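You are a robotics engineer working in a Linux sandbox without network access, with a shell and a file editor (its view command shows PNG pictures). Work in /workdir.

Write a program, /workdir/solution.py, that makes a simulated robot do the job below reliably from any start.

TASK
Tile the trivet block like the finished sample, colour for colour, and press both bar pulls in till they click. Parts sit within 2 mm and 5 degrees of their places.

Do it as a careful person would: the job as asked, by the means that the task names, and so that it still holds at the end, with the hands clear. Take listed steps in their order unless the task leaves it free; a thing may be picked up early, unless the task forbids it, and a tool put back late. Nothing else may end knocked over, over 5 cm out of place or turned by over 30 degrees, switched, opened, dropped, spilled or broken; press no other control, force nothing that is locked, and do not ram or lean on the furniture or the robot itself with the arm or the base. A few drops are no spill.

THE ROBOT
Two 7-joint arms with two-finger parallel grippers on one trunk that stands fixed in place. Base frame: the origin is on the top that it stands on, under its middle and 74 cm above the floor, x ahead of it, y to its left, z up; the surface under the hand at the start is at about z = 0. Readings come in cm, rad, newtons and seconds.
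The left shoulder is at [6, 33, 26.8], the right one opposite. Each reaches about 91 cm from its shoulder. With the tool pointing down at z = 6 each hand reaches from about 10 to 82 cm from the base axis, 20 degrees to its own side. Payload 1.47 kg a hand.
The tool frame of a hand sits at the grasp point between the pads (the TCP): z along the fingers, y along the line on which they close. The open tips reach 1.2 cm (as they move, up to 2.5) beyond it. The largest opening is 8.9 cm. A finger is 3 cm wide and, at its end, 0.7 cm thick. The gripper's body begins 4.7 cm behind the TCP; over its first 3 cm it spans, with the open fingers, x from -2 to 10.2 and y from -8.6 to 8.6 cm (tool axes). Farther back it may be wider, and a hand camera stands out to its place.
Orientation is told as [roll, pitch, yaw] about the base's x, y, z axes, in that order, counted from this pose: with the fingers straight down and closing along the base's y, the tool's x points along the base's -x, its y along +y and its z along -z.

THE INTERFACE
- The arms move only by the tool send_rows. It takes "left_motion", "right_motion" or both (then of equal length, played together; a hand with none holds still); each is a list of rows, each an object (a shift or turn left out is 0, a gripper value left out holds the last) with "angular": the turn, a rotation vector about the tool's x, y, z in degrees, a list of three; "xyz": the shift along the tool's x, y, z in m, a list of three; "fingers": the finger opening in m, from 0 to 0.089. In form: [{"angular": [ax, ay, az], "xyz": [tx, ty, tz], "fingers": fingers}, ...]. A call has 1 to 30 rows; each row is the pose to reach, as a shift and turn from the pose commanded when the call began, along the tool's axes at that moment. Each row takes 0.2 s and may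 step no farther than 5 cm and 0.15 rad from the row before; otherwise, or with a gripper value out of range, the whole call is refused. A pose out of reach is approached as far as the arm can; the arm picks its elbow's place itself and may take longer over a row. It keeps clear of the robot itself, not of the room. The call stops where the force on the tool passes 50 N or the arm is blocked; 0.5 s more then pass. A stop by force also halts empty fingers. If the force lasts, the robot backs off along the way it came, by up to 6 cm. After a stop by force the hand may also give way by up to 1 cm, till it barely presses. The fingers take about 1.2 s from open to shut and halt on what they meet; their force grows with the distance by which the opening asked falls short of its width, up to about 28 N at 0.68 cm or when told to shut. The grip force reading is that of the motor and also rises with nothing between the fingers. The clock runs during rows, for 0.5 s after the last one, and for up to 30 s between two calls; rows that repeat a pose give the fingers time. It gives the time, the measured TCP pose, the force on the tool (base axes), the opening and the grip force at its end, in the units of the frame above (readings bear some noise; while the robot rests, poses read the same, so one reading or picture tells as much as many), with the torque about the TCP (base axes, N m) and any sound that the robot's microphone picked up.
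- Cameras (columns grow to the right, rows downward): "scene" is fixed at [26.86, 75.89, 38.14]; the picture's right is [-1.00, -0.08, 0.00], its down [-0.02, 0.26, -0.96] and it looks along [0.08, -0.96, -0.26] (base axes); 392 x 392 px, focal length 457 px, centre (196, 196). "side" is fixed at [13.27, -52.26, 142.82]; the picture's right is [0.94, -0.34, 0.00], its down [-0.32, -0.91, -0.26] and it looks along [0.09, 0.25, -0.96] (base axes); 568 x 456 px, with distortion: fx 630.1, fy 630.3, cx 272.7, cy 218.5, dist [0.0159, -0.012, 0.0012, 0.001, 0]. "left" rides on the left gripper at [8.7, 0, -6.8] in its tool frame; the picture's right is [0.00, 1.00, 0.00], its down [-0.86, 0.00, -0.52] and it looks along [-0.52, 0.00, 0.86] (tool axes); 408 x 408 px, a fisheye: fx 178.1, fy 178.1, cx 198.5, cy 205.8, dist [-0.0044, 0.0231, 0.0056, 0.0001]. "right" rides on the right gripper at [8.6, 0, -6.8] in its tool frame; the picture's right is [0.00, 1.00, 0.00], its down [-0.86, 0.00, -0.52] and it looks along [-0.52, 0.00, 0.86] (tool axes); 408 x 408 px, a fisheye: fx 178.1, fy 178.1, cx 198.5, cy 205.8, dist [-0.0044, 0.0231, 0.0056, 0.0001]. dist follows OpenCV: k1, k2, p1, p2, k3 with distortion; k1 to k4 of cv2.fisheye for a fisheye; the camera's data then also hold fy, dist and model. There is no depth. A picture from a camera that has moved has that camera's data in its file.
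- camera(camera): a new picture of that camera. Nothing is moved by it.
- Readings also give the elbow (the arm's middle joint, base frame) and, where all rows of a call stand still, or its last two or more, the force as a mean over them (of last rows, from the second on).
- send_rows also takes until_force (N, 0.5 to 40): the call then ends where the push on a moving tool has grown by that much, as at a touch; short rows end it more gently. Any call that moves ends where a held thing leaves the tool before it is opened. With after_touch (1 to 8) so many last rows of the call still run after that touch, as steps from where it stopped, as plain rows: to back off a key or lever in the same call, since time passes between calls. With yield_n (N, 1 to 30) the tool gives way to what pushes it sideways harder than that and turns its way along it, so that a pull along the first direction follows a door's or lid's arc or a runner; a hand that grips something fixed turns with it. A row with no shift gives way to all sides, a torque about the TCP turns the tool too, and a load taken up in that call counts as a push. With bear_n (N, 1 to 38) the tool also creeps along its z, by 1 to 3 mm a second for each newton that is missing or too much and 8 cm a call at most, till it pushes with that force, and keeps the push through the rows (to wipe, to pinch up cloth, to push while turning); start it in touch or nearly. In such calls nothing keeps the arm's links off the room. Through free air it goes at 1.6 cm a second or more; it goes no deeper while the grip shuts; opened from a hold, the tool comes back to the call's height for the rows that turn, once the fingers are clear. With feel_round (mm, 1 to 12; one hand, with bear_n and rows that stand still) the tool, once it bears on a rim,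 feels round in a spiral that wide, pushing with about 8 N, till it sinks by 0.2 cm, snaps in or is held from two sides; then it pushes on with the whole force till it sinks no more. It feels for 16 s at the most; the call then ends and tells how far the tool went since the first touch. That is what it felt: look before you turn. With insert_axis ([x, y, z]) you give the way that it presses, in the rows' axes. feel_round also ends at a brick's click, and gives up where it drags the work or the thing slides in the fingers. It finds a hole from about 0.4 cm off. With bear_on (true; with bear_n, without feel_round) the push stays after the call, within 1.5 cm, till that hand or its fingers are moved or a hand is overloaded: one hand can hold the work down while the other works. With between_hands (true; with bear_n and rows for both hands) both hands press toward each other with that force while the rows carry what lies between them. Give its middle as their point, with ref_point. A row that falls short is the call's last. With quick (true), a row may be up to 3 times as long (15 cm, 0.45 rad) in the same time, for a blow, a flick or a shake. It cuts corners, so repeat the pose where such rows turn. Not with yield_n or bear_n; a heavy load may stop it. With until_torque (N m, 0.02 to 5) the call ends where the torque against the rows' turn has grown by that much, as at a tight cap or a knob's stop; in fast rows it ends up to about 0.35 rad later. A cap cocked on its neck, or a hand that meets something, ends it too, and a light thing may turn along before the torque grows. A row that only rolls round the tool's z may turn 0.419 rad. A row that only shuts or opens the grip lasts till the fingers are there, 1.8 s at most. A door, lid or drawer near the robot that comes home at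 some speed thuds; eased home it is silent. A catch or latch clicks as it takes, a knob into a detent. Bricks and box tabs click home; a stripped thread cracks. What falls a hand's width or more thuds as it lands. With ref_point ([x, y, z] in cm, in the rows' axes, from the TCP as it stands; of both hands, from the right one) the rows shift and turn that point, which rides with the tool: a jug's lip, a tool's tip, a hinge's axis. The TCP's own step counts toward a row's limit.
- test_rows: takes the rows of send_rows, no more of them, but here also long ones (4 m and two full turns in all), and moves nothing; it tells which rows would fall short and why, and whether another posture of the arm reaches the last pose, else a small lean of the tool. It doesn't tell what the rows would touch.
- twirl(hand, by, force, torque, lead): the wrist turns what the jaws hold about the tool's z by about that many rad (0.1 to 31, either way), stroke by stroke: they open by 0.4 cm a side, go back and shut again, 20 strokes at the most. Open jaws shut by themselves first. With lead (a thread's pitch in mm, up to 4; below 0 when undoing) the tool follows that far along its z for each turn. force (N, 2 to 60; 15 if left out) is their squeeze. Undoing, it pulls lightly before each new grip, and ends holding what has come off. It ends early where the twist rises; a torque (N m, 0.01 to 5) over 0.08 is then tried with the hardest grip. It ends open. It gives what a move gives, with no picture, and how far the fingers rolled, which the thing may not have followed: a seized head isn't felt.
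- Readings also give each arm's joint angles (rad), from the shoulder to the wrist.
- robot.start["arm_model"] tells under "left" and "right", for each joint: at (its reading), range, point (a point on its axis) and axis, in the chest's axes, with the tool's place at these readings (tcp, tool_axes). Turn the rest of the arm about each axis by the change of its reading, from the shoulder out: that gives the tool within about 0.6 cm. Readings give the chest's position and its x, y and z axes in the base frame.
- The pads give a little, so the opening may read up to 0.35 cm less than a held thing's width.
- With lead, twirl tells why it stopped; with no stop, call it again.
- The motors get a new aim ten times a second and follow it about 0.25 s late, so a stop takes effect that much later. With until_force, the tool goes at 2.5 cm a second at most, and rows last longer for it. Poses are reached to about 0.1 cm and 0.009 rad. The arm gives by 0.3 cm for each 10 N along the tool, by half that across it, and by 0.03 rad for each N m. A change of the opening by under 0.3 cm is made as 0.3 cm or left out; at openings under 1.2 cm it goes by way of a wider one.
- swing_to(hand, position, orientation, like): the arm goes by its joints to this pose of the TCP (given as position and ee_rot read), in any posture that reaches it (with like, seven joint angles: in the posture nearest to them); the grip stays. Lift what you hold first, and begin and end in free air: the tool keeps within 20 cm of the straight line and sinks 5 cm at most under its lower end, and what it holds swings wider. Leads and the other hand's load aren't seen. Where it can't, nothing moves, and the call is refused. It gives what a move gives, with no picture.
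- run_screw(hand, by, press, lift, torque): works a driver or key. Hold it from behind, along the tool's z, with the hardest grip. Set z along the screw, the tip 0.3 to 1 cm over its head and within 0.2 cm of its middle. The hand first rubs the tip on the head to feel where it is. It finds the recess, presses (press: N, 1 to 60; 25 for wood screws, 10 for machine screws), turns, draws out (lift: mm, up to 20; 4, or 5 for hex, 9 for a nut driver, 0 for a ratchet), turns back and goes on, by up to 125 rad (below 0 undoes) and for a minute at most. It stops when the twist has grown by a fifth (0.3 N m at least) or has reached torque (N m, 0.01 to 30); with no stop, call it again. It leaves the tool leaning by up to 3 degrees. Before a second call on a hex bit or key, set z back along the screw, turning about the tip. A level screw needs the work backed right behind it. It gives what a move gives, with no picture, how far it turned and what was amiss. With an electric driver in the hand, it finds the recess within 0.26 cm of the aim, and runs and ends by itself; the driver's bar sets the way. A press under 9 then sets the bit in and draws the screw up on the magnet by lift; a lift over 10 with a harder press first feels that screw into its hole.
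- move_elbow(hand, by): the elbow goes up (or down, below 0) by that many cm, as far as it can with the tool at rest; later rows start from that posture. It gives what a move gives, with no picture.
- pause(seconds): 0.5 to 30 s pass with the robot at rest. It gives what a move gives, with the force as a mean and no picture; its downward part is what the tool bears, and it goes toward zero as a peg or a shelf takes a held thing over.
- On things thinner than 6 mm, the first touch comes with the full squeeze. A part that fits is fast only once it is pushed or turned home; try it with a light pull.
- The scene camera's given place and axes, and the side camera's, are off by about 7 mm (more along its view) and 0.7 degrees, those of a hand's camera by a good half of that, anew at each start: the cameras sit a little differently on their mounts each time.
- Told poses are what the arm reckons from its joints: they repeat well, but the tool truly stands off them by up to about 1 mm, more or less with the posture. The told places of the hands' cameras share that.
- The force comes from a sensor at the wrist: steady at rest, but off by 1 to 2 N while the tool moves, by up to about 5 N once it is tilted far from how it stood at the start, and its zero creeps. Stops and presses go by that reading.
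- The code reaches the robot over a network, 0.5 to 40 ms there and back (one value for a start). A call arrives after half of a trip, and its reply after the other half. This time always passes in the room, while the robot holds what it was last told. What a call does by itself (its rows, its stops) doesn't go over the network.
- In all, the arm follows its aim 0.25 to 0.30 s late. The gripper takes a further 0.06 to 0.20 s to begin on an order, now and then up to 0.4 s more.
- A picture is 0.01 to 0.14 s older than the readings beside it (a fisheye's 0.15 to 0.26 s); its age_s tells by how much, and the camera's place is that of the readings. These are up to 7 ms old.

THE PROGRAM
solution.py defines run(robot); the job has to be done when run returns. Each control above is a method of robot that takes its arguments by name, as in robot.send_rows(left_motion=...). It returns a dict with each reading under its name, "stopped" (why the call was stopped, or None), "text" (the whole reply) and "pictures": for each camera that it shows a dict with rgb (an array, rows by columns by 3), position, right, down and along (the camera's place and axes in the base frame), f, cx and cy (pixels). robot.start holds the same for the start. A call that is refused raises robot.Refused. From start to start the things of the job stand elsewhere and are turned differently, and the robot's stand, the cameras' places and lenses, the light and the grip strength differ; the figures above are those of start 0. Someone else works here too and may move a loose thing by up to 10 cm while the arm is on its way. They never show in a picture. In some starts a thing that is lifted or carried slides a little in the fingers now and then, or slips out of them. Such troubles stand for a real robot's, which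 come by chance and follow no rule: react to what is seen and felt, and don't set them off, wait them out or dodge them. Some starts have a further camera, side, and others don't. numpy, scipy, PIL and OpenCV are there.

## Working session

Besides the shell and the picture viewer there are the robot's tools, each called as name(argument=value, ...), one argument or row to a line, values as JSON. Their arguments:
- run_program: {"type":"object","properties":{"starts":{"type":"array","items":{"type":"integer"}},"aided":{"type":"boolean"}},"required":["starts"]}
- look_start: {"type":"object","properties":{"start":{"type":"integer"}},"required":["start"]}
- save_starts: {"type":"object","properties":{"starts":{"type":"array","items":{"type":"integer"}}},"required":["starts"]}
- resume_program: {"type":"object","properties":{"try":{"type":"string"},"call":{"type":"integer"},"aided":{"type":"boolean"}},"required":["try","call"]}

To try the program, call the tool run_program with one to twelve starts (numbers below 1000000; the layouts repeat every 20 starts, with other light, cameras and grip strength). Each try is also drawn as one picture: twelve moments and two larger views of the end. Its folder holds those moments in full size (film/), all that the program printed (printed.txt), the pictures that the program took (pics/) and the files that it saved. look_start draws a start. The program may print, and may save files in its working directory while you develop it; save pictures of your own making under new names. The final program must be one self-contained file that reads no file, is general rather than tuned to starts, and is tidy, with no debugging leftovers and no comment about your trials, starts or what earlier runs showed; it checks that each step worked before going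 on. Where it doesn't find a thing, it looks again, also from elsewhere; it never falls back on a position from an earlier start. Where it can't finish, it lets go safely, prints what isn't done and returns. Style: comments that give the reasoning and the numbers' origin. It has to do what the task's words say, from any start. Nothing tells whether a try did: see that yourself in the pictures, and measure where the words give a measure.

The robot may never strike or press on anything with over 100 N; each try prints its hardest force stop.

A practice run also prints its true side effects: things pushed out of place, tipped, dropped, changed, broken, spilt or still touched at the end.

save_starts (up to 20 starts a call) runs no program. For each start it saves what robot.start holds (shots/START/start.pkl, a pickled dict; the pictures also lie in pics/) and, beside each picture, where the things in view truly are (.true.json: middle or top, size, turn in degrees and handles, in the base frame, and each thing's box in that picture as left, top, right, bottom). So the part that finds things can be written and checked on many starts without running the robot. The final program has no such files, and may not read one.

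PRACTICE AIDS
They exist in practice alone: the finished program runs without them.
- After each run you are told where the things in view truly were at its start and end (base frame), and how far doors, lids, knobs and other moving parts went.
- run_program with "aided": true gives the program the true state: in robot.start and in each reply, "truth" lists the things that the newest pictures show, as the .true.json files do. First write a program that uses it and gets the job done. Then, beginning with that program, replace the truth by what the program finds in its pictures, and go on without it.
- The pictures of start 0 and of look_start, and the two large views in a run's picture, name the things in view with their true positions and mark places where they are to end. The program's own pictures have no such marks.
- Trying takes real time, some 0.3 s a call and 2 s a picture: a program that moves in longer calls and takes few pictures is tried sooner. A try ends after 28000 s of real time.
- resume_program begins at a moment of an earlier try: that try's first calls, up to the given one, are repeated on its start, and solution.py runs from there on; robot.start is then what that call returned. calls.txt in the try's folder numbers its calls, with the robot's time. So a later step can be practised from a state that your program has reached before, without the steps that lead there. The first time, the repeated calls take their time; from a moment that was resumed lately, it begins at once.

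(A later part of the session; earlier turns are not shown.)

View /workdir/v/a.png

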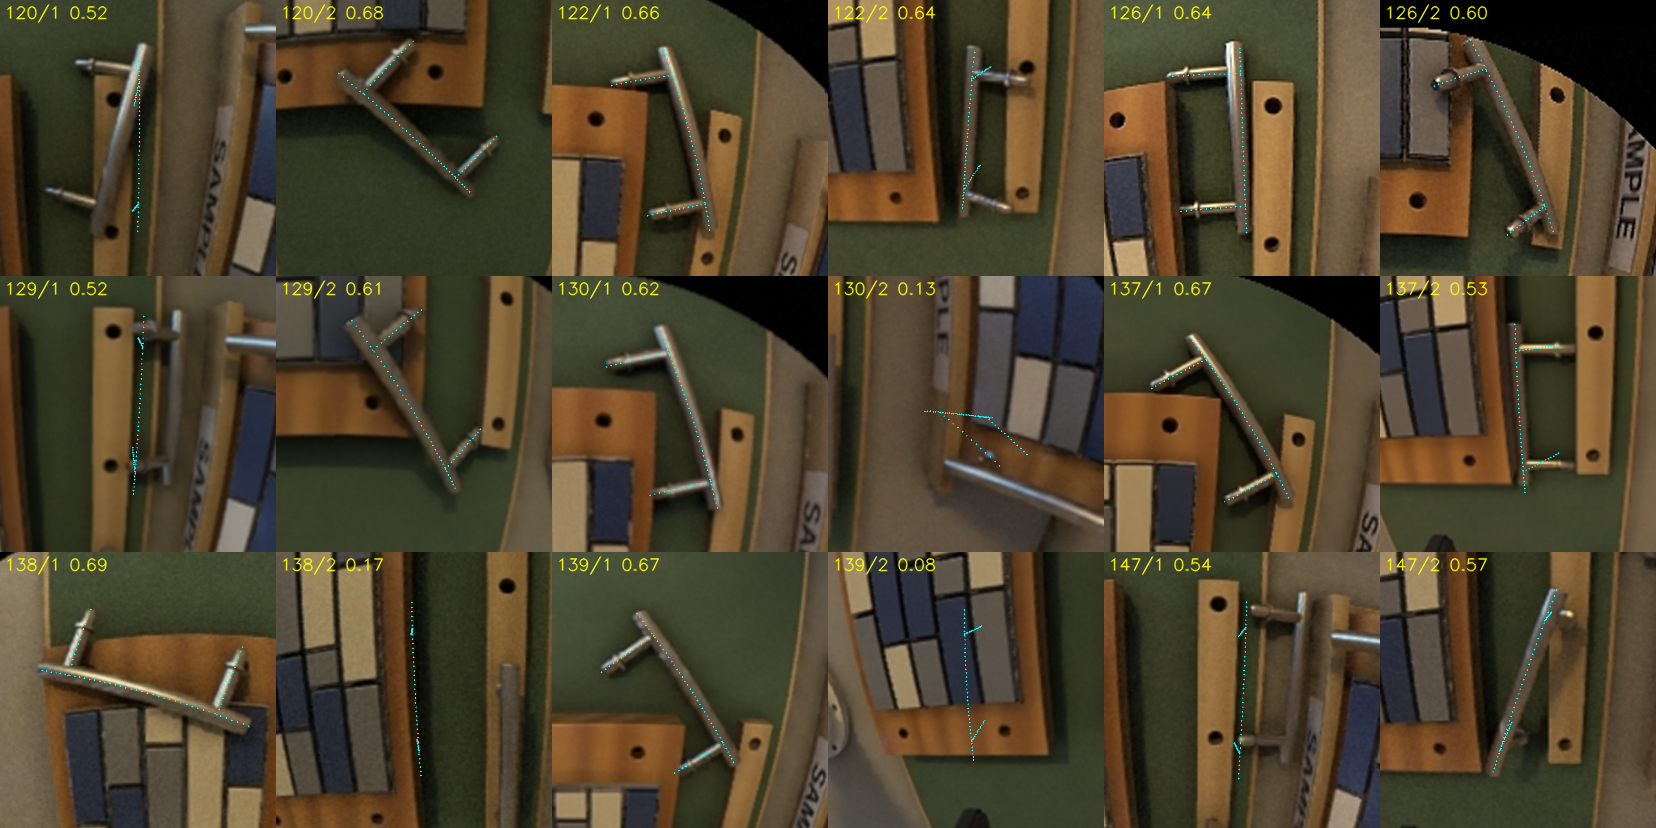

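```bash
cd /workdir && ls && wc -l src/*.py dev/*.py && cat mk.sh lg.sh && cat src/a_head.py src/b_shot.py
```

```text
dev
lg.sh
mk.sh
pics
runs
sheet.py
shots
solution.py
src
start0
t1.py
t2.py
t3.py
t4.py
t5.py
up.py
v
   122 src/a_head.py
    98 src/b_shot.py
   187 src/c_fit.py
   111 src/d_read.py
   151 src/e_arm.py
   268 src/f_bench.py
   306 src/g_tiles.py
   118 src/h_pulls.py
    70 src/i_run.py
    58 dev/base.py
    37 dev/cam.py
    10 dev/e1.py
    37 dev/e2.py
    31 dev/e3.py
    50 dev/e4.py
    12 dev/e5.py
    21 dev/e6.py
    24 dev/e7.py
    23 dev/e8.py
    28 dev/e9.py
     4 dev/ed.py
    28 dev/edge.py
    12 dev/kin.py
    41 dev/notes.py
    11 dev/o1.py
    25 dev/o10.py
    17 dev/o11.py
     7 dev/o12.py
    12 dev/o13.py
     6 dev/o14.py
    17 dev/o15.py
    21 dev/o16.py
    21 dev/o17.py
    31 dev/o18.py
    18 dev/o19.py
    17 dev/o2.py
     9 dev/o20.py
     9 dev/o21.py
    16 dev/o3.py
    21 dev/o4.py
    29 dev/o5.py
    15 dev/o6.py
    20 dev/o7.py
    18 dev/o8.py
    16 dev/o9.py
    40 dev/off.py
    30 dev/pl.py
    73 dev/pm.py
    65 dev/shim.py
    53 dev/x1.py
    49 dev/x2.py
  2513 total
#!/bin/bash
# mk.sh [extra dev files]: program + shim ; mk.sh final: program alone
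cd /workdir
if [ "$1" = final ]; then cat src/[a-y]_*.py > solution.py; else cat src/[a-y]_*.py dev/shim.py dev/notes.py "$@" > solution.py; fi
python3 -c "compile(open('/workdir/solution.py').read(),'s','exec')"
#!/bin/bash
# lg.sh run starts...: the unusual lines of the logs
r=$1; shift
for s in "$@"; do echo "== $s"; grep -v '   sight True\|   pick True\|   held\|blockcheck \[\|let_go\|feel -*0.0[0-9]\|injected\|SET ASIDE\| rack \| block (\|   bar \|inserted\|   bear\|HEARD\|feel 0.[12]\|--- pull\|doubtful \[\]' /workdir/runs/${r}_start$s/dbg.txt | sed 's/\[[ 0-9.]*\] \[[ 0-9.]*\] (.*) call/call/; s/the tile of //; s/  */ /g; s/units //; s/ y0.0 t0.0//' | awk '/--- row/{h=$0;next} {if(h!=""){print h;h=""} print}' | cut -c1-${W:-150}; done
"""Tile the trivet block like the finished sample, then press in both bar pulls.

The right arm does the job and its hand camera does all the seeing.  That
camera's told place is off by about 0.4 cm, twice what a pocket forgives, so it
is first calibrated on the block.  The pockets are read from the block's ribs
and the colours from the sample.  Each part is then looked at, gripped, measured
in the fingers, set down by touch and checked; one that was moved or has slipped
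is looked for and taken again.

Lengths are in cm, forces in N.  Every frame here is upright: z up, x along the
thing's length.  The hand's frame is the tool frame turned over, so its z points
from the fingertips to the wrist and the camera rides on its -x side.
"""
import math
from contextlib import suppress
from itertools import product

import cv2
import numpy as np
from scipy.optimize import least_squares, linear_sum_assignment, minimize
from scipy.spatial.transform import Rotation

# The kit, as measured in calibrated pictures and by touch.
BLOCK = (30.0, 16.0, 3.0)    # length, width, height of its top over the mat
MAT_HEIGHT = 0.9             # the mat's top over the table
PITCH = 2.6                  # the ribs stand on a square grid of this pitch ...
ROWS, UNITS = 5, 8           # ... with so many rows of so many units
RIB_HEIGHT = 0.5
TILE_WIDTH, TILE_HEIGHT = 2.2, 1.0
HOLE = (12.9, 4.8, 0.49)     # the pulls' holes: +-along, +-across, radius
BAR_LENGTH, BAR_RADIUS = 13.5, 0.58
BAR_HOME = 3.15              # a bar's axis over the block when it is home
RACK = (30.2, 2.4, 1.5)      # length, width, height of its top over the mat
BAR_IN_RACK = (8.5, 4.65)    # a racked bar's middle: +-along the rack, over the mat
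EASEL_TILT = 50.0            # degrees
EASEL_MIDDLE = 9.5           # the middle of the sample's tiles over the table

# The hand.
TIP = 2.5                    # nearly shut fingers end this far below the TCP
FINGER = (3.0, 0.7)          # a fingertip's width and thickness
LENS = 8.65                  # the camera rides this far to -x of the TCP
TURN_OVER = np.diag([-1.0, 1.0, -1.0])    # hand axes <-> tool axes


class GiveUp(Exception):
    """A step failed and trying again did not help."""


class Setback(Exception):
    """A step failed in a way that a new look and a new try may mend."""


class Slipped(Setback):
    """What the hand held is gone."""


# ---------------------------------------------------------------- geometry

class Pose:
    """A frame: origin p and axes R (columns)."""

    def __init__(self, p=(0.0, 0.0, 0.0), R=None):
        self.p = np.array(p, float)
        self.R = np.eye(3) if R is None else np.array(R, float)

    def __call__(self, points):
        return np.asarray(points, float) @ self.R.T + self.p

    def __mul__(self, other):
        return Pose(self(other.p), self.R @ other.R)

    def local(self, points):
        return (np.asarray(points, float) - self.p) @ self.R

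    def inverse(self):
        return Pose(-self.p @ self.R, self.R.T)

    def moved(self, step):
        """Shifted along, and turned (rad) about, its own axes."""
        return self * Pose(step[:3], Rotation.from_rotvec(step[3:]).as_matrix())

    def at_height(self, z):
        return Pose([self.p[0], self.p[1], z], self.R)

    def levelled(self):
        return frame(*self.p, self.yaw)

    @property
    def yaw(self):
        return math.degrees(math.atan2(self.R[1, 0], self.R[0, 0]))

    @property
    def tilt(self):
        return math.degrees(math.acos(min(1.0, self.R[2, 2])))


def frame(x=0.0, y=0.0, z=0.0, yaw=0.0, pitch=0.0, roll=0.0):
    turn = Rotation.from_euler("xyz", [roll, pitch, yaw], degrees=True)
    return Pose([x, y, z], turn.as_matrix())


def apart(a, b):
    """Level distance between two poses."""
    return float(np.linalg.norm(a.p[:2] - b.p[:2]))


def angle_between(a, b, period=180.0):
    """Difference in yaw of things that look the same every `period` degrees."""
    return abs((a.yaw - b.yaw + period / 2) % period - period / 2)


def grid(xs, ys, z=0.0):
    x, y = np.meshgrid(xs, ys, indexing="ij")
    return np.stack([x, y, np.full(x.shape, float(z))], -1)


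def corners(xs, ys, zs):
    return np.array([(x, y, z) for x in xs for y in ys for z in zs], float)


def tile_length(units):
    return (units - 1) * PITCH + TILE_WIDTH


# ---------------------------------------------------------------- pictures

EDGE_FLOOR = 7.0    # grey levels over two pixels: about three times the cameras' grain


class Shot:
    """A picture of the hand camera, and the way between it and the room."""

    def __init__(self, picture, hand, opening, mount):
        self.rgb = np.asarray(picture["rgb"], np.float32)
        self.hand = hand
        self.mount = mount    # the camera's error on its mount, shared by all shots
        u, _, vt = np.linalg.svd(np.stack([picture[k] for k in ("right", "down", "along")], 1))
        self.told = Pose(picture["position"], u @ vt)
        self.focal = np.array([picture["f"], picture.get("fy", picture["f"])])
        # The told centre counts from a pixel's corner, OpenCV from its middle.
        self.centre = np.array([picture["cx"], picture["cy"]]) - 0.5
        self.dist = picture["dist"]
        self.free = np.zeros(self.rgb.shape[:2], np.uint8)
        size = len(self.free)
        cv2.circle(self.free, (size // 2, size // 2), size // 2 - 8, 1, -1)
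        self.free[3 * size // 4:] = 0    # the palm fills the lowest quarter
        pad = opening / 2
        tip, knuckle, link = (corners((-1.6, 1.6), (pad - 0.1, outer), (z,))
                              for outer, z in ((pad + 1.0, -TIP - 0.15), (pad + 2.2, 1.2), (9.0, 5.0)))
        for side in (-1, 1):
            self.hide(hand(np.vstack([tip, knuckle]) * [1, side, 1]))
            self.hide(hand(np.vstack([knuckle, link]) * [1, side, 1]))

    @property
    def eye(self):
        return self.told.moved(self.mount)

    def hide(self, points):
        """Leave out what a convex thing with these corners covers."""
        hull = cv2.convexHull(np.round(self.project(points)).astype(np.int32))
        cv2.fillConvexPoly(self.free, hull, 0)

    def project(self, points):
        q = self.eye.local(points)
        radius = np.hypot(q[..., 0], q[..., 1]) + 1e-9
        angle = np.arctan2(radius, q[..., 2])
        a2, k = angle * angle, self.dist
        bent = angle * (1 + a2 * (k[0] + a2 * (k[1] + a2 * (k[2] + a2 * k[3]))))
        return q[..., :2] * (bent / radius)[..., None] * self.focal + self.centre

    def read(self, pixels, image):
        """Values of an image at a 2-D array of pixels, and which of them show the room."""
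        pixels = pixels.astype(np.float32)
        values = cv2.remap(image, pixels, None, cv2.INTER_CUBIC)
        return values, cv2.remap(self.free, pixels, None, cv2.INTER_NEAREST) > 0

    def sample(self, points, image=None):
        return self.read(self.project(points), self.rgb if image is None else image)

    def colour(self, pose, length, width=TILE_WIDTH):
        """Log colour of a tile's top, or None if it is not in view.

        Glare only ever adds light, so the darker part of the face is taken."""
        patch = grid(np.linspace(-1, 1, 15) * (length / 2 - 0.45), np.linspace(-1, 1, 5) * 0.27 * width)
        values, seen = self.sample(pose(patch))
        if seen.mean() < 0.6:
            return None
        values = values[seen]
        darker = values[np.argsort(values.sum(1))[:len(values) // 2]]
        return np.log(np.maximum(darker.mean(0), 1.0))

    def edges(self, image, points, outward, reach):
        """Look for an edge near each point, `reach` pixels either way.

        A one-channel image has to fall on the way out; in colour any change
        counts.  Of several edges the innermost is taken, because shadows, side
        faces and neighbours all lie farther out than a thing's own rim.
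        Gives the pixels found, the edges' normals, and which points are in view
        and which of them have an edge."""
        pixels = self.project(points[0])
        along = self.project(points[0] + 0.02 * points[1]) - pixels
        along /= np.linalg.norm(along, axis=1, keepdims=True) + 1e-12
        normal = along[:, ::-1] * [1, -1]
        out = self.project(points[0] + 0.02 * outward) - pixels
        normal *= np.where((out * normal).sum(1) < 0, -1, 1)[:, None]
        steps = np.arange(-reach - 1, reach + 1.01, 0.25)
        line = pixels[:, None] + steps[:, None] * normal[:, None]
        profile, seen = self.read(line, image)
        for side in (-1, 1):
            profile = profile + self.read(line + side * along[:, None], image)[0]
        change = (profile[:, :-8] - profile[:, 8:]) / 3    # over two pixels
        change = np.linalg.norm(change, axis=2) if change.ndim == 3 else change
        before, here, after = change[:, :-2], change[:, 1:-1], change[:, 2:]
        floor = np.maximum(EDGE_FLOOR, 0.5 * change.max(1, keepdims=True))
        peak = (here >= before) & (here > after) & (here > floor)
        row, i = np.arange(len(pixels)), peak.argmax(1)
        a, b, c = before[row, i], here[row, i], after[row, i]
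        offset = steps[i + 5] + 0.125 * (a - c) / np.minimum(a - 2 * b + c, -1e-6) * peak.any(1)
        seen = seen.all(1)
        return pixels + offset[:, None] * normal, normal, seen, seen & peak.any(1)
```

```bash
cd /workdir && cat src/c_fit.py src/d_read.py
```

```text
# ---------------------------------------------------------------- fitting outlines

def rectangle_rim(length, width, spacing):
    """Points on a rectangle's four sides: place, direction, way out, side number."""
    parts = []
    for side, (out, half, run) in enumerate([((1, 0, 0), length / 2, width), ((-1, 0, 0), length / 2, width),
                                             ((0, 1, 0), width / 2, length), ((0, -1, 0), width / 2, length)]):
        out = np.array(out, float)
        along = np.cross([0, 0, 1], out)
        count = max(7, round(run / spacing))
        for u in np.linspace(0.3 - run / 2, run / 2 - 0.3, count):
            parts.append([*(half * out + u * along), *along, *out, side])
    return np.array(parts)


class TileShape:
    """A tile's outline; its pose is that of its top face."""

    def __init__(self, length, width=TILE_WIDTH, height=TILE_HEIGHT):
        self.width, self.height = width, height
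        self.top = rectangle_rim(length, width, 0.3)

    def rim(self, eye):
        # Over a side face that shows, the bevel glints; the face's lower edge is the cleaner one.
        rim, sight = self.top.copy(), eye - self.top[:, :3]
        face_angle = self.height * (sight * rim[:, 6:9]).sum(1) / (sight * sight).sum(1)
        rim[face_angle > 0.02, 2] -= self.height    # 0.02 rad are 3.5 pixels
        return rim

    @staticmethod
    def image(shot):
        # Glints on the bevels and the ribs are thin bright lines, which would double the edges.
        return cv2.morphologyEx(shot.rgb, cv2.MORPH_OPEN, np.ones((3, 3)))


class BarShape:
    """A pull's bar, in blue over red, where steel stands out from wood whatever it mirrors."""

    @staticmethod
    def rim(eye):
        toward = np.array([0.0, *eye[1:]]) / np.linalg.norm(eye[1:])
        along = np.array([1.0, 0.0, 0.0])
        beside = np.cross(toward, along)
        parts = []
        for side, way in enumerate((1, -1)):
            # An end face mirrors the wood, so the bar seems to end at that face's upper arc.
            for angle in np.linspace(-0.6, 0.6, 7):
                point = way * BAR_LENGTH / 2 * along + BAR_RADIUS * (math.cos(angle) * toward + math.sin(angle) * beside)
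                parts.append([*point, *beside, *(way * along), side])
            for x in np.linspace(-0.47, 0.47, 30) * BAR_LENGTH:
                parts.append([*(x * along + way * BAR_RADIUS * beside), *along, *(way * beside), side + 2])
        return np.array(parts)

    @staticmethod
    def image(shot):
        return 80 * np.minimum(np.log((shot.rgb[..., 2] + 10) / (shot.rgb[..., 0] + 10)), -0.2)


class BlockShape:
    """The block's top: its outline and the four holes, in red less green, where its wood is bright."""

    def __init__(self):
        holes = []
        for x, y, _ in corners((-HOLE[0], HOLE[0]), (-HOLE[1], HOLE[1]), (0,)):
            for angle in np.linspace(0, 2 * np.pi, 10, endpoint=False):
                c, s = math.cos(angle), math.sin(angle)
                holes.append([x + HOLE[2] * c, y + HOLE[2] * s, 0, -s, c, 0, -c, -s, 0, 4])
        self.outline, self.holes = rectangle_rim(*BLOCK[:2], 0.7), np.array(holes)

    def rim(self, eye):
        # Where a side face shows, wood meets wood and the top's edge is not to be seen.
        face_hidden = ((self.outline[:, :3] - eye) * self.outline[:, 6:9]).sum(1) > 0.3
        return np.vstack([self.outline[face_hidden], self.holes])

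    @staticmethod
    def image(shot):
        return shot.rgb[..., 0] - shot.rgb[..., 1]


def fit(shape, pose, shots, slack, reaches=(4, 2.5, 1.5), mount_slack=None, within=1.4):
    """Lay a shape's rim on the edges in the shots.

    `slack` tells how far the pose may be off along and about its own axes (cm,
    degrees; 0 holds that one).  With `mount_slack` the camera's mount is fitted
    as well.  Gives the pose and, for each side of the shape that is in view, the
    share of it that has an edge `within` so many pixels; 1.4 are a bevel's width."""
    mount = shots[0].mount
    slack = np.concatenate([slack, np.zeros(6) if mount_slack is None else mount_slack])
    slack = slack * np.tile(np.repeat([1.0, math.pi / 180], 3), 2)
    free, state, mount_before = slack > 0, np.zeros(12), mount.copy()
    images = [shape.image(shot) for shot in shots]

    def place(values):
        state[free] = values * slack[free]
        mount[:] = mount_before + state[6:]
        return pose.moved(state[:6])

    def misses(values):
        now = place(values)
        return [((shot.project(now(rim[:, :3])) - pixels) * normal).sum(1)
                for shot, (rim, pixels, normal, _, _) in zip(shots, found)]

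    def cost(values):
        # Edges are good to 0.3 px; the logarithm keeps stray ones from pulling.
        miss = np.concatenate([m[f[4]] for m, f in zip(misses(values), found)]) / 0.3
        scale = reach * 1.3
        return np.concatenate([np.sign(miss) * scale * np.sqrt(np.log1p((miss / scale) ** 2)), 2 * values])

    values = np.zeros(free.sum())
    for reach in reaches:
        now, found = place(values), []
        for shot, image in zip(shots, images):
            rim = shape.rim(now.local(shot.eye.p))
            found.append((rim, *shot.edges(image, (now(rim[:, :3]), rim[:, 3:6] @ now.R.T),
                                           rim[:, 6:9] @ now.R.T, reach)))
        values = least_squares(cost, values, method="lm", xtol=1e-4, ftol=1e-4).x
    close = np.concatenate([(np.abs(m) < within) & f[4] for m, f in zip(misses(values), found)])
    seen = np.concatenate([f[3] for f in found])
    sides = np.concatenate([f[0][:, 9] for f in found])
    support = {int(side): close[seen & (sides == side)].mean()
               for side in set(sides) if (seen & (sides == side)).sum() >= 4}
    return place(values), support


# ---------------------------------------------------------------- searching

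CELL = 0.12    # cm to a pixel of a top view: about what the camera resolves from 20 cm
HUE_WEIGHT = 2.5    # light and shade change brightness far more than hue, so hue weighs more


def shifted(image, rows, columns):
    move = np.float32([[1, 0, -columns], [0, 1, -rows]])
    return cv2.warpAffine(image, move, image.shape[::-1])


def find_rectangles(shots, middle, reach, sizes, cell=CELL, plain=True, most=12):
    """Level rectangles of the given sizes at the height of `middle`, within `reach` of it.

    All four sides have to show an edge, so a piece of a longer thing or a gap
    between things scores low.  Gives (score, index of the size, pose), best first."""
    steps = np.arange(-reach, reach, cell)
    count = len(steps)
    views = []
    for shot in shots:
        top, seen = shot.sample(grid(steps, steps) + middle)
        # Ratios of colours are the same in light and in shade.
        top = np.log(cv2.GaussianBlur(np.maximum(top, 0), (0, 0), 1.3) + 15)
        light = top.mean(2, keepdims=True)
        views.append(np.dstack([light + HUE_WEIGHT * (top - light),
                                cv2.erode(np.float32(seen), np.ones((5, 5)))]))
    turn = min(6.0, math.degrees(4 * cell / max(max(size) for size in sizes)))
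    best = np.zeros((len(sizes), count, count), np.float32)
    best_yaw = np.zeros_like(best)
    for yaw in np.linspace(0, 180, round(180 / turn), endpoint=False):
        warp = cv2.getRotationMatrix2D(((count - 1) / 2,) * 2, -yaw, 1)
        ends = sides = busy = weight = 0
        for view in views:
            turned = cv2.warpAffine(view, warp, (count, count))
            colour, seen = turned[..., :3], np.float32(turned[..., 3] > 0.99)
            gx, gy = (np.sqrt(cv2.transform(cv2.Sobel(colour, -1, *d) ** 2, np.ones((1, 3)))) / 4
                      for d in ((0, 1), (1, 0)))
            total = gx + gy + 0.2    # a step of 20 % counts half, a stronger one little more
            ends = ends + seen * np.maximum(gx - gy, 0) / total
            sides = sides + seen * np.maximum(gy - gx, 0) / total
            busy = busy + seen * (gx + gy) / total
            weight = weight + seen
        ends, sides, busy = (a / np.maximum(weight, 1) for a in (ends, sides, busy))
        for k, size in enumerate(sizes):
            length, width = (s / cell for s in size)
            end = cv2.blur(ends, (int(width - 2) | 1, 1))
            side = cv2.blur(sides, (1, int(length - 2) | 1))
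            four = [shifted(end, s * length / 2, 0) for s in (-1, 1)] + [shifted(side, 0, s * width / 2) for s in (-1, 1)]
            score = 4 / sum(1 / (a + 1e-3) for a in four)
            if plain:
                score -= 0.8 * cv2.blur(busy, (max(1, int(width - 9)) | 1, max(1, int(length - 9)) | 1))
            score = cv2.warpAffine(score, warp, (count, count), flags=cv2.INTER_LINEAR | cv2.WARP_INVERSE_MAP)
            better = score > best[k]
            best[k][better], best_yaw[k][better] = score[better], yaw
    hits = []
    for k in range(len(sizes)):
        peaks = (best[k] == cv2.dilate(best[k], np.ones((11, 11)))) & (best[k] > 0.05)
        found = [(float(best[k, i, j]), k, frame(*(middle + [steps[i], steps[j], 0]), float(best_yaw[k, i, j]) - 180))
                 for i, j in np.argwhere(peaks)]
        hits += sorted(found, key=lambda hit: -hit[0])[:most]
    return sorted(hits, key=lambda hit: -hit[0])


# ---------------------------------------------------------------- pockets, sample and colours

class Pocket:
    def __init__(self, row, first, units):
        self.row, self.first, self.units = row, first, units
        self.place = frame((first + (units - UNITS) / 2) * PITCH, (row - (ROWS - 1) / 2) * PITCH, TILE_HEIGHT)
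        self.colour = None    # what the sample shows here
        self.tile = None      # the tile that is meant for it
        self.filled = False

    def __str__(self):
        return f"the tile of row {self.row + 1}, units {self.first + 1} to {self.first + self.units}"


def read_pockets(shots, block):
    """The pockets, from the cross ribs: a rib is a streak on the plain bed."""
    along, across = np.linspace(-0.9, 0.9, 19), np.linspace(-0.7, 0.7, 9)
    streak = np.zeros((ROWS, UNITS - 1))
    for row, line in np.ndindex(streak.shape):
        middle = [(line + 1 - UNITS / 2) * PITCH, (row - (ROWS - 1) / 2) * PITCH, RIB_HEIGHT / 2]
        sizes = []
        for shot in shots:
            values, seen = shot.sample(block(grid(along, across) + middle))
            if seen.all():
                profile = np.log(values.mean((1, 2)) + 10)
                rest = profile - np.linspace(profile[:3].mean(), profile[-3:].mean(), len(profile))
                sizes.append(np.ptp(rest[5:-5]))
        streak[row, line] = np.median(sizes) if sizes else np.nan
    if np.isnan(streak).any():
        return None
    # The streaks fall into two groups, rib and no rib; part them at the widest step.
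    ranked = np.sort(streak.ravel())
    limit = ranked[np.argmax(np.diff(ranked[:-ROWS]))]
    pockets = []
    for row in range(ROWS):
        cuts = [0, *(np.flatnonzero(streak[row] > limit) + 1), UNITS]
        pockets += [Pocket(row, a, b - a) for a, b in zip(cuts, cuts[1:])]
    return pockets


def dark_lines(shot, blur):
    """How much each pixel looks like a dark joint between tiles, 0 to 1."""
    light = np.log(shot.rgb.max(2) + 10)
    dip = cv2.morphologyEx(light, cv2.MORPH_BLACKHAT, cv2.getStructuringElement(cv2.MORPH_ELLIPSE, (7, 7)))
    return cv2.GaussianBlur(np.minimum(dip / 0.4, 1.0), (0, 0), blur)


def joint_pattern(pockets):
    """Points on a finished trivet and their weights: + on the joints, - on the tiles.

    Long joints, cross joints and tiles weigh so that a plain face scores 0 and
    only the right way round scores in full."""
    long_joints = [((unit + 0.5 - UNITS / 2) * PITCH, (line - ROWS / 2) * PITCH)
                   for line in range(ROWS + 1) for unit in range(UNITS)]
    cross_joints, faces = [], []
    for pocket in pockets:
        x, y = pocket.place.p[:2]
        for half in range(-pocket.units, pocket.units + 1):
            points = [(x + half * PITCH / 2, y + dy) for dy in (-0.5, 0.5)]
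            (cross_joints if abs(half) == pocket.units else faces).extend(points)
    groups = ((long_joints, 0.5), (cross_joints, 0.5), (faces, -1.0))
    points = np.array([(x, y, 0.0) for group, _ in groups for x, y in group])
    return points, np.concatenate([np.full(len(group), weight / len(group)) for group, weight in groups])


def find_sample(shot, pockets, table):
    """Where the pattern of joints stands on its easel, facing the robot: (score, pose)."""
    points, weights = joint_pattern(pockets)
    cell, border = 0.3, 50
    xs, ys = (shot.eye.p[k] + np.arange(low, high, cell) for k, low, high in ((0, -15, 65), (1, -50, 50)))
    lines, planes, best = dark_lines(shot, 1.0), {}, (-1.0, None)
    for yaw in range(-24, 25, 3):
        for way in (-90, 90):
            stand = frame(0, 0, table + EASEL_MIDDLE, yaw, pitch=-EASEL_TILT) * frame(yaw=way)
            score = 0
            for (x, y, z), weight in zip(stand(points), weights):
                level = round(z, 2)
                if level not in planes:
                    values, seen = shot.sample(grid(xs, ys, level), lines)
                    planes[level] = values * seen
                i, j = border + round(x / cell), border + round(y / cell)
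                score = score + weight * planes[level][i:i + len(xs) - 2 * border, j:j + len(ys) - 2 * border]
            i, j = np.unravel_index(score.argmax(), score.shape)
            if score[i, j] > best[0]:
                best = (float(score[i, j]), frame(xs[i + border], ys[j + border]) * stand)
    return best


def fit_sample(shots, pockets, pose):
    """Refine the sample's pose in all six ways: (score, pose)."""
    points, weights = joint_pattern(pockets)
    unit = np.array([0.4, 0.4, 0.8, 0.05, 0.04, 0.03])    # steps that move the pattern by a pixel or two
    for blur in (2.5, 1.0):
        images = [dark_lines(shot, blur) for shot in shots]

        def cost(step):
            places = pose.moved(step * unit)(points)[None]
            return -np.mean([np.prod(shot.sample(places, image), 0)[0] @ weights
                             for shot, image in zip(shots, images)])

        result = minimize(cost, np.zeros(6), method="Nelder-Mead",
                          options={"initial_simplex": np.vstack([np.zeros(6), np.eye(6)]), "xatol": 0.05})
        pose = pose.moved(result.x * unit)
    return -result.fun, pose


def dullest(colours):
    """Of several looks at one face the darkest, since glare only ever adds light."""
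    return min((colour for colour in colours if colour is not None), key=sum, default=None)
```

```bash
cd /workdir && cat src/e_arm.py src/f_bench.py
```

```text
# ---------------------------------------------------------------- the arm

SHOULDER = Pose((6, -33, 26.8))


class Arm:
    """Moves one hand by poses in the base frame.

    Rows count from the commanded pose, but they are worked out from the measured
    one, so each call also takes out the error that the one before left."""

    def __init__(self, robot, side):
        self.robot, self.side = robot, side
        self.mount = np.zeros(6)
        self.holding = None    # width of what is in the fingers
        self.taken_at = None   # where the hand was when it shut on that
        self.clicks = 0        # how many have been heard
        self.note(robot.start)

    def note(self, reply):
        roll, pitch, yaw = np.degrees(reply[self.side + "_ee_rot"])
        self.angles = np.array([wrist_yaw(yaw), pitch, roll])
        self.pose = frame(*reply[self.side + "_position"], *self.angles)
        self.opening = reply[self.side + "_opening"]
        self.elbow = reply[self.side + "_elbow"]
        self.stopped = reply.get("stopped")
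        self.force = np.array(reply[self.side + "_force"])
        if any(sound in str(reply.get("heard")) for sound in ("snap", "click")):
            self.clicks += 1
        if self.holding and (self.opening < self.holding - 0.4 or "left the tool" in (self.stopped or "")):
            self.holding = None
            raise Slipped("it slipped out of the fingers")

    def send(self, poses, opening=None, **options):
        rows = []
        for pose in poses:
            step = self.pose.inverse() * pose
            rows.append({"xyz": (TURN_OVER @ step.p / 100).tolist(),
                         "angular": (TURN_OVER @ Rotation.from_matrix(step.R).as_rotvec(degrees=True)).tolist()})
            if opening is not None:
                rows[-1]["fingers"] = opening / 100
        self.note(self.robot.send_rows(**{self.side + "_motion": rows}, **options))

    def follow(self, *targets, opening=None, step=4.0, rest=0, **options):
        """Go through the targets on straight lines, `step` cm to a row, then stand for `rest` rows."""
        poses, start = [], np.concatenate([self.pose.p, self.angles])
        for target in targets:
            roll, pitch, yaw = Rotation.from_matrix(target.R).as_euler("xyz", degrees=True)
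            end = np.array([*target.p, wrist_yaw(yaw), pitch, roll])
            way = end - start
            count = max(1, math.ceil(np.linalg.norm(way[:3]) / step), math.ceil(np.abs(way[3:]).sum() / 7))
            poses += [frame(*(start + way * k / count)) for k in range(1, count + 1)]
            start = end
        poses += poses[-1:] * rest
        while poses:
            self.send(poses[:30], opening, **options)
            poses = poses[30:]
            if self.stopped or (poses and np.linalg.norm(poses[0].p - self.pose.p) > 4.9):
                break

    def move(self, *targets, opening=None, step=4.0):
        """Go through free air and make sure of having arrived.

        A picture is up to 0.26 s old, so the hand rests two rows longer."""
        for route in (targets, targets[-1:], targets[-1:]):
            self.follow(*route, opening=opening, step=step, rest=2)
            if self.stopped:
                raise Setback("the arm was stopped on its way")
            if self.is_at(targets[-1], 0.6):
                return
        raise Setback("the arm does not reach there")

    def is_at(self, target, within):
        off = self.pose.inverse() * target
        return np.linalg.norm(off.p) < within and Rotation.from_matrix(off.R).magnitude() < within / 12

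    def trim(self, target, within=0.07):
        """Work the joints' play of about 0.1 cm out of a pose."""
        for _ in range(3):
            if not self.is_at(target, within):
                self.follow(target, rest=1)

    def touch(self, target, force=3.0, step=0.15):
        """Creep toward a pose; True if something was met before it.

        At 0.15 cm a row the arm's lag of 0.3 s adds only a few newtons."""
        self.follow(target, step=step, until_force=force)
        return bool(self.stopped)

    def fingers(self, opening):
        self.holding = None
        self.send([self.pose], opening)

    def grip(self, width):
        """Shut on a thing of this width; False if something else, or nothing, is in the fingers."""
        # The full squeeze comes 0.7 cm under the width; pads give by up to 0.35 cm.
        self.fingers(width - 0.9 if width > 2.1 else 0.0)
        if width - 0.35 < self.opening < width + 0.2:
            self.holding, self.taken_at = width, self.pose
        return bool(self.holding)

    def look(self):
        reply = self.robot.camera(camera=self.side)
        return Shot(reply["pictures"][self.side], self.pose, self.opening, self.mount)

    def swing_home(self):
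        """Back to the pose and the posture that the arm had at the start."""
        start = {name: self.robot.start[f"{self.side}_{name}"] for name in ("position", "ee_rot", "joint angles")}
        try:
            self.note(self.robot.swing_to(hand=self.side, position=start["position"], orientation=start["ee_rot"],
                                          like=start["joint angles"]))
        except self.robot.Refused:
            self.note(self.robot.move_elbow(hand=self.side, by=30))


def wrist_yaw(yaw):
    """The same yaw, counted within the wrist's range, which ends near +90 degrees."""
    return 90 - (90 - yaw) % 360


def handy(pose, period=180):
    """Of a thing's look-alike poses the one for which the camera points away from the easel and the robot.

    Outboard of the shoulder the wrist's range ends sooner, so there the choice swings round with the arm."""
    x, y, _ = pose.p - SHOULDER.p
    best = -80 + 0.6 * min(math.degrees(math.atan2(y, x)), 0)
    return pose * frame(yaw=round((best - pose.yaw) / period) * period)


def camera_over(point, z, yaw):
    """An upright hand pose at height z that has the camera straight over a point.

    Within 20 cm of the shoulder the elbow jams, so there the hand is turned outward."""
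    hand = frame(point[0], point[1], z, yaw) * frame(LENS)
    return hand if apart(hand, SHOULDER) > 20 or z < 10 else frame(point[0] + LENS, point[1], z)


def leaned(tips):
    """Near the shoulder the elbow folds up before an upright hand is down, so there it leans outward.

    The wrist is 27 cm over the fingertips and has to stay 18.5 cm from the shoulder."""
    distance = apart(tips, SHOULDER)
    axis = np.cross([0, 0, 1], tips.p - SHOULDER.p) / distance
    return Pose(tips.p, Rotation.from_rotvec(axis * max(18.5 - distance, 0) / 27).as_matrix() @ tips.R)


def tip_reach(opening):
    """How far the fingertips end below the TCP: they swing up as they open."""
    return float(np.interp(opening, [3.2, 4.4, 6.5, 8.9], [TIP, 2.38, 2.0, 1.2]))


# ---------------------------------------------------------------- the bench

WIDE = 8.8     # fingers out of the camera's way
CARRY = 5.7    # TCP over the block: a held tile clears laid tiles and racked pulls
LOOKOUTS = [(38, -20), (38, 0), (38, -40), (50, -20), (28, -20)]    # spread over the right arm's reach
SAME_GLAZE = 0.5    # colour_distance: two different glazes are 0.6 or more apart


class Tile:
    def __init__(self, units, pose, colour):
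        self.units, self.length = units, tile_length(units)
        self.colour = colour
        self.pose = pose         # of its upper face, where it was last seen or left
        self.shape = TileShape(self.length)
        self.astray = False      # it is no longer there

    @property
    def on_edge(self):
        return self.shape.height > self.shape.width

    def footprint(self):
        return self.pose, self.length, self.shape.width


def colour_distance(a, b):
    difference = a - b
    return math.hypot(difference.mean(), HUE_WEIGHT * np.linalg.norm(difference - difference.mean()))


def area(pose, length, width):
    return pose(grid(np.linspace(-0.5, 0.5, 13) * length, np.linspace(-0.5, 0.5, 5) * width))


def clearance(points, footprints):
    """The least level distance from the points to the rectangles; below 0 inside one."""
    least = np.inf
    for pose, length, width in footprints:
        outside = np.abs(pose.levelled().local(points)[..., :2]) - [length / 2, width / 2]
        distance = np.linalg.norm(np.maximum(outside, 0), axis=-1) + np.minimum(outside.max(-1), 0)
        least = distance.min(initial=least)
    return least


def well_seen(support, sides=4, least=0.45, mean=0.75):
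    shares = list(support.values())
    return len(shares) >= sides and min(shares) >= least and np.mean(shares) >= mean


class Bench:
    """What is known of the things on the table, and how the arm gets about among them."""

    def __init__(self, robot):
        self.arm = Arm(robot, "right")
        self.block = self.rack = None
        self.pockets = []
        self.spare_places = []    # places on the mat that tiles have stood on
        self.pulls_home = set()   # ends of the block, -1 and 1

    def height(self, over_block):
        return self.block.p[2] + over_block

    @property
    def mat(self):
        return self.height(-BLOCK[2])

    def tiles(self, but=None):
        return [pocket.tile for pocket in self.pockets if pocket.tile is not but and not pocket.tile.astray]

    def room(self, points, but):
        """The least level distance from the points to anything that stands higher than they do, save one tile."""
        ribs = (self.block * frame(z=RIB_HEIGHT), UNITS * PITCH + 0.2, ROWS * PITCH + 0.2)
        bars = (self.rack.at_height(self.mat + BAR_IN_RACK[1] + BAR_RADIUS), *RACK[:2])
        tops = [(self.block, *BLOCK[:2]), ribs, bars, *(tile.footprint() for tile in self.tiles(but))]
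        return min(clearance(points[points[..., 2] < top[0].p[2]], [top]) for top in tops)

    # ---- getting about

    def go(self, target, opening=None, step=4.0, via=()):
        """Up, across and down.  If the elbow has drifted to where the arm falls short, reset it and go again."""
        arm = self.arm
        for mended in (False, True):
            level = max(target.p[2], self.height(CARRY) if self.block else 0)
            route = [arm.pose.at_height(level)] if arm.pose.p[2] < level - 0.5 else []
            route += [pose.at_height(level) for pose in via]
            route += [target.at_height(level)] if target.p[2] < level - 0.5 else []
            try:
                return arm.move(*route, target, opening=opening, step=step)
            except Setback as setback:
                if mended or isinstance(setback, Slipped):
                    raise
                arm.follow(arm.pose.at_height(27))    # a swing may sink 5 cm: that still clears the easel
                arm.swing_home()

    def look_from(self, pose, opening=WIDE):
        self.go(pose, opening)
        return self.arm.look()

    def looks(self, views):
        """Shots from those of the hand poses that the arm reaches."""
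        shots = []
        for pose in views:
            try:
                shots.append(self.look_from(pose))
            except Setback:
                continue
        return shots

    def over_block(self, x, y, z, turn=0.0):
        """The hand pose with the camera over a point of the block's frame and the TCP z over the block."""
        return camera_over(self.block([x, y, 0]), self.height(z), self.block.yaw + turn)

    def feel_height(self, pose, slack):
        """How far over a pose the shut fingertips meet something; infinite if not within `slack`."""
        hand = pose * frame(z=TIP)
        self.arm.move(hand * frame(z=slack), opening=0.0)
        touched = self.arm.touch(hand * frame(z=-slack), force=4.0)
        return self.arm.pose.p[2] - hand.p[2] if touched else -math.inf

    # ---- the block and the rack

    def find_block(self, height):
        """The block's rough pose, from high up."""
        for x, y in LOOKOUTS:
            for shot in self.looks([frame(x, y, 25)]):
                for _, _, pose in find_rectangles([shot], np.array([x - 5, y, height]), 36, [BLOCK[:2]], 0.3, False, 3):
                    pose, support = fit(BlockShape(), pose, [shot], (1, 1, 1, 2, 2, 3), (5, 3, 2))
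                    if well_seen(support, 5, 0.5, 0.5):
                        return handy(pose.levelled().at_height(height))
        raise Setback("the block was not found")

    def calibrate(self):
        """Fit the camera's mount and the block's pose together, and read the pockets.

        Turning the hand turns the mount's error with it, which tells the two
        apart.  Height is the one thing that this leaves open, so it is felt."""
        self.arm.mount[:] = 0
        self.block = self.find_block(MAT_HEIGHT + BLOCK[2])
        shots = self.looks([self.over_block(*view) for view in (
            (0, 4, 11, 90), (0, -3, 9, 90), (0, 4, 9, -90), (-8, 0, 13), (-5, 3, 8), (5, -2, 9))])
        if len(shots) < 4:
            raise Setback("the block is out of the arm's reach")
        slack, mount_slack = (1, 1, 0, 0, 0, 3), (0.4, 0.4, 0.4, 0.6, 0.6, 0.6)
        self.block, _ = fit(BlockShape(), self.block, shots, slack, (10, 6, 3), mount_slack)
        margin = self.block * frame(-HOLE[0])    # bare wood between two holes
        self.go(margin.at_height(self.height(CARRY)), 0.0)
        rise = self.feel_height(margin, 1.2)
        if not abs(rise) < 0.45:    # the ribs would read 0.5
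            raise Setback("the block's top was not felt where it was seen")
        self.block, support = fit(BlockShape(), frame(z=rise) * self.block, shots, slack, (4, 2, 2), mount_slack)
        if not well_seen(support, 5, 0.7, 0.7):
            raise Setback("the pictures of the block do not agree")
        self.pockets = read_pockets(shots, self.block)
        if not self.pockets or max(pocket.units for pocket in self.pockets) > 4:
            raise Setback("the block's ribs could not be read")

    def check_block(self, shot):
        """The block's pose as a close shot has it; a setback if it is no longer where it was."""
        seen, support = fit(BlockShape(), self.block, [shot], (0.2, 0.2, 0, 0, 0, 0.5), (4, 2))
        shift = seen(self.block.local(shot.hand.p)) - shot.hand.p
        if not well_seen(support, 1, 0.0, 0.6) or np.linalg.norm(shift) > 0.3:
            return None
        # A close look also holds this posture's error of about 0.1 cm, but is itself no better: take the mean.
        return frame(*(seen.p + self.block.p) / 2, (seen.yaw + self.block.yaw) / 2)

    def find_block_again(self):
        """Measure the block anew; what is laid in it goes with it."""
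        before = self.block
        for searched in (False, True):
            shots = self.looks([self.over_block(*view) for view in ((-8, 0, 13), (3, 0, 11))])
            if shots:
                pose, support = fit(BlockShape(), self.block, shots, (1, 1, 0, 0, 0, 3), (8, 4, 2))
                if well_seen(support, 5, 0.5, 0.5):
                    break
            if searched:
                raise GiveUp("the block was lost")
            self.block = self.find_block(before.p[2])
        self.block = pose * frame(yaw=180 if angle_between(pose, before, 360) > 90 else 0)
        for pocket in self.pockets:
            if pocket.filled:
                pocket.tile.pose = self.block * pocket.place

    def find_rack(self):
        """The rack's rough pose: the one long, narrow strip of wood beside the block."""
        middle = self.block.at_height(self.mat + RACK[2]).p
        for x, y in ((0, 2), (0, 8), (-12, 4), (12, 4)):
            for shot in self.looks([self.over_block(x, y, 21, 90)]):
                for score, _, pose in find_rectangles([shot], middle, 38, [RACK[:2]], 0.2, False, 20):
                    beside = clearance(area(pose, *RACK[:2]), [(self.block, *BLOCK[:2])]) > 1
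                    if beside and score > 0.35 and wood_share(shot, pose) > 0.6:
                        self.rack = handy(pose)
                        return
        raise Setback("the rack with the pulls was not found")

    # ---- the sample and the loose tiles

    def read_sample(self, shift):
        """The colour over each pocket, from three sides, since the glaze glares."""
        for x, y in LOOKOUTS:
            for shot in self.looks([frame(x + 5, y + shift, 25, pitch=-25)]):
                score, pose = find_sample(shot, self.pockets, self.mat - MAT_HEIGHT)
                if score < 0.25:    # a plain face scores 0, the sample about 0.5
                    continue
                shots = self.looks([frame(*(pose.p + [-10, side + shift, 14]), pitch=-33) for side in (-10, 0, 10)])
                score, pose = fit_sample(shots or [shot], self.pockets, pose)
                for pocket in self.pockets:
                    face = pose * pocket.place.at_height(0)
                    pocket.colour = dullest(s.colour(face, tile_length(pocket.units)) for s in shots + [shot])
                if score > 0.35 and all(pocket.colour is not None for pocket in self.pockets):
                    return
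        raise Setback("the sample was not found")

    def take_stock(self, shift):
        """Find the loose tiles, first off the block's ends and then farther round, and give each pocket one."""
        lengths = sorted({pocket.units for pocket in self.pockets})
        sizes = [(tile_length(units), TILE_WIDTH) for units in lengths]
        shots, hits = [], []
        for places in ([(22, 3), (33, 8), (-22, 8), (-33, 3)], [(-42, 6), (-28, -4), (0, 14), (28, 15), (42, 6)]):
            for shot in self.looks([self.over_block(x + shift, y, 13) for x, y in places]):
                shots.append(shot)
                below = shot.eye.at_height(self.mat + TILE_HEIGHT).p
                for score, k, pose in find_rectangles([shot], below, 17, sizes):
                    if score > 0.15 and clearance(area(pose, *sizes[k]), [(self.block, *BLOCK[:2])]) > -0.3:
                        pose, support = fit(TileShape(sizes[k][0]), pose, [shot], (0.3, 0.3, 0, 0, 0, 4), (2.5, 1.5))
                        if well_seen(support, 4, 0.0, 0.6):
                            hits.append((score + np.mean(list(support.values())), lengths[k], pose))
            tiles = []
            for _, units, pose in sorted(hits, key=lambda hit: -hit[0]):
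                length = tile_length(units)
                if clearance(area(pose, length, TILE_WIDTH), [tile.footprint() for tile in tiles]) > -0.4:
                    colour = dullest(shot.colour(pose, length) for shot in shots if apart(shot.eye, pose) < 20)
                    if colour is not None:
                        tiles.append(Tile(units, pose, colour))
            if self.match(tiles):
                self.spare_places = [pocket.tile.pose for pocket in self.pockets]
                return
        raise Setback("the loose tiles do not match the sample")

    def match(self, tiles):
        """Pair pockets and tiles by length and colour.  The easel stands in other light: one tint is allowed."""
        if len(tiles) < len(self.pockets):
            return False
        tint = np.zeros(3)
        for _ in range(3):
            cost = np.array([[colour_distance(pocket.colour + tint, tile.colour) if tile.units == pocket.units else 9.0
                              for tile in tiles] for pocket in self.pockets])
            rows, columns = linear_sum_assignment(cost ** 2)
            tint = np.median([tiles[c].colour - self.pockets[r].colour for r, c in zip(rows, columns)], 0)
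        for r, c in zip(rows, columns):
            self.pockets[r].tile = tiles[c]
        return cost[rows, columns].max() < SAME_GLAZE

    def doubtful_pockets(self):
        """The pockets that do not show their tile's colour."""
        shots = self.looks([self.over_block(*view) for view in ((-6, 0, 11), (0, 5, 11), (5, -2, 11))])
        doubtful = []
        for pocket in self.pockets:
            colour = dullest(shot.colour(self.block * pocket.place, pocket.tile.length) for shot in shots)
            if colour is None or colour_distance(colour, pocket.tile.colour) > SAME_GLAZE:
                doubtful.append(pocket)
        return doubtful


def wood_share(shot, rack):
    """How much of the rack's top looks like wood: twice as red as blue."""
    values, seen = shot.sample(area(rack, RACK[0] - 1, RACK[1] - 0.8))
    return np.mean(seen & (values[..., 0] > 1.8 * values[..., 2]))
```

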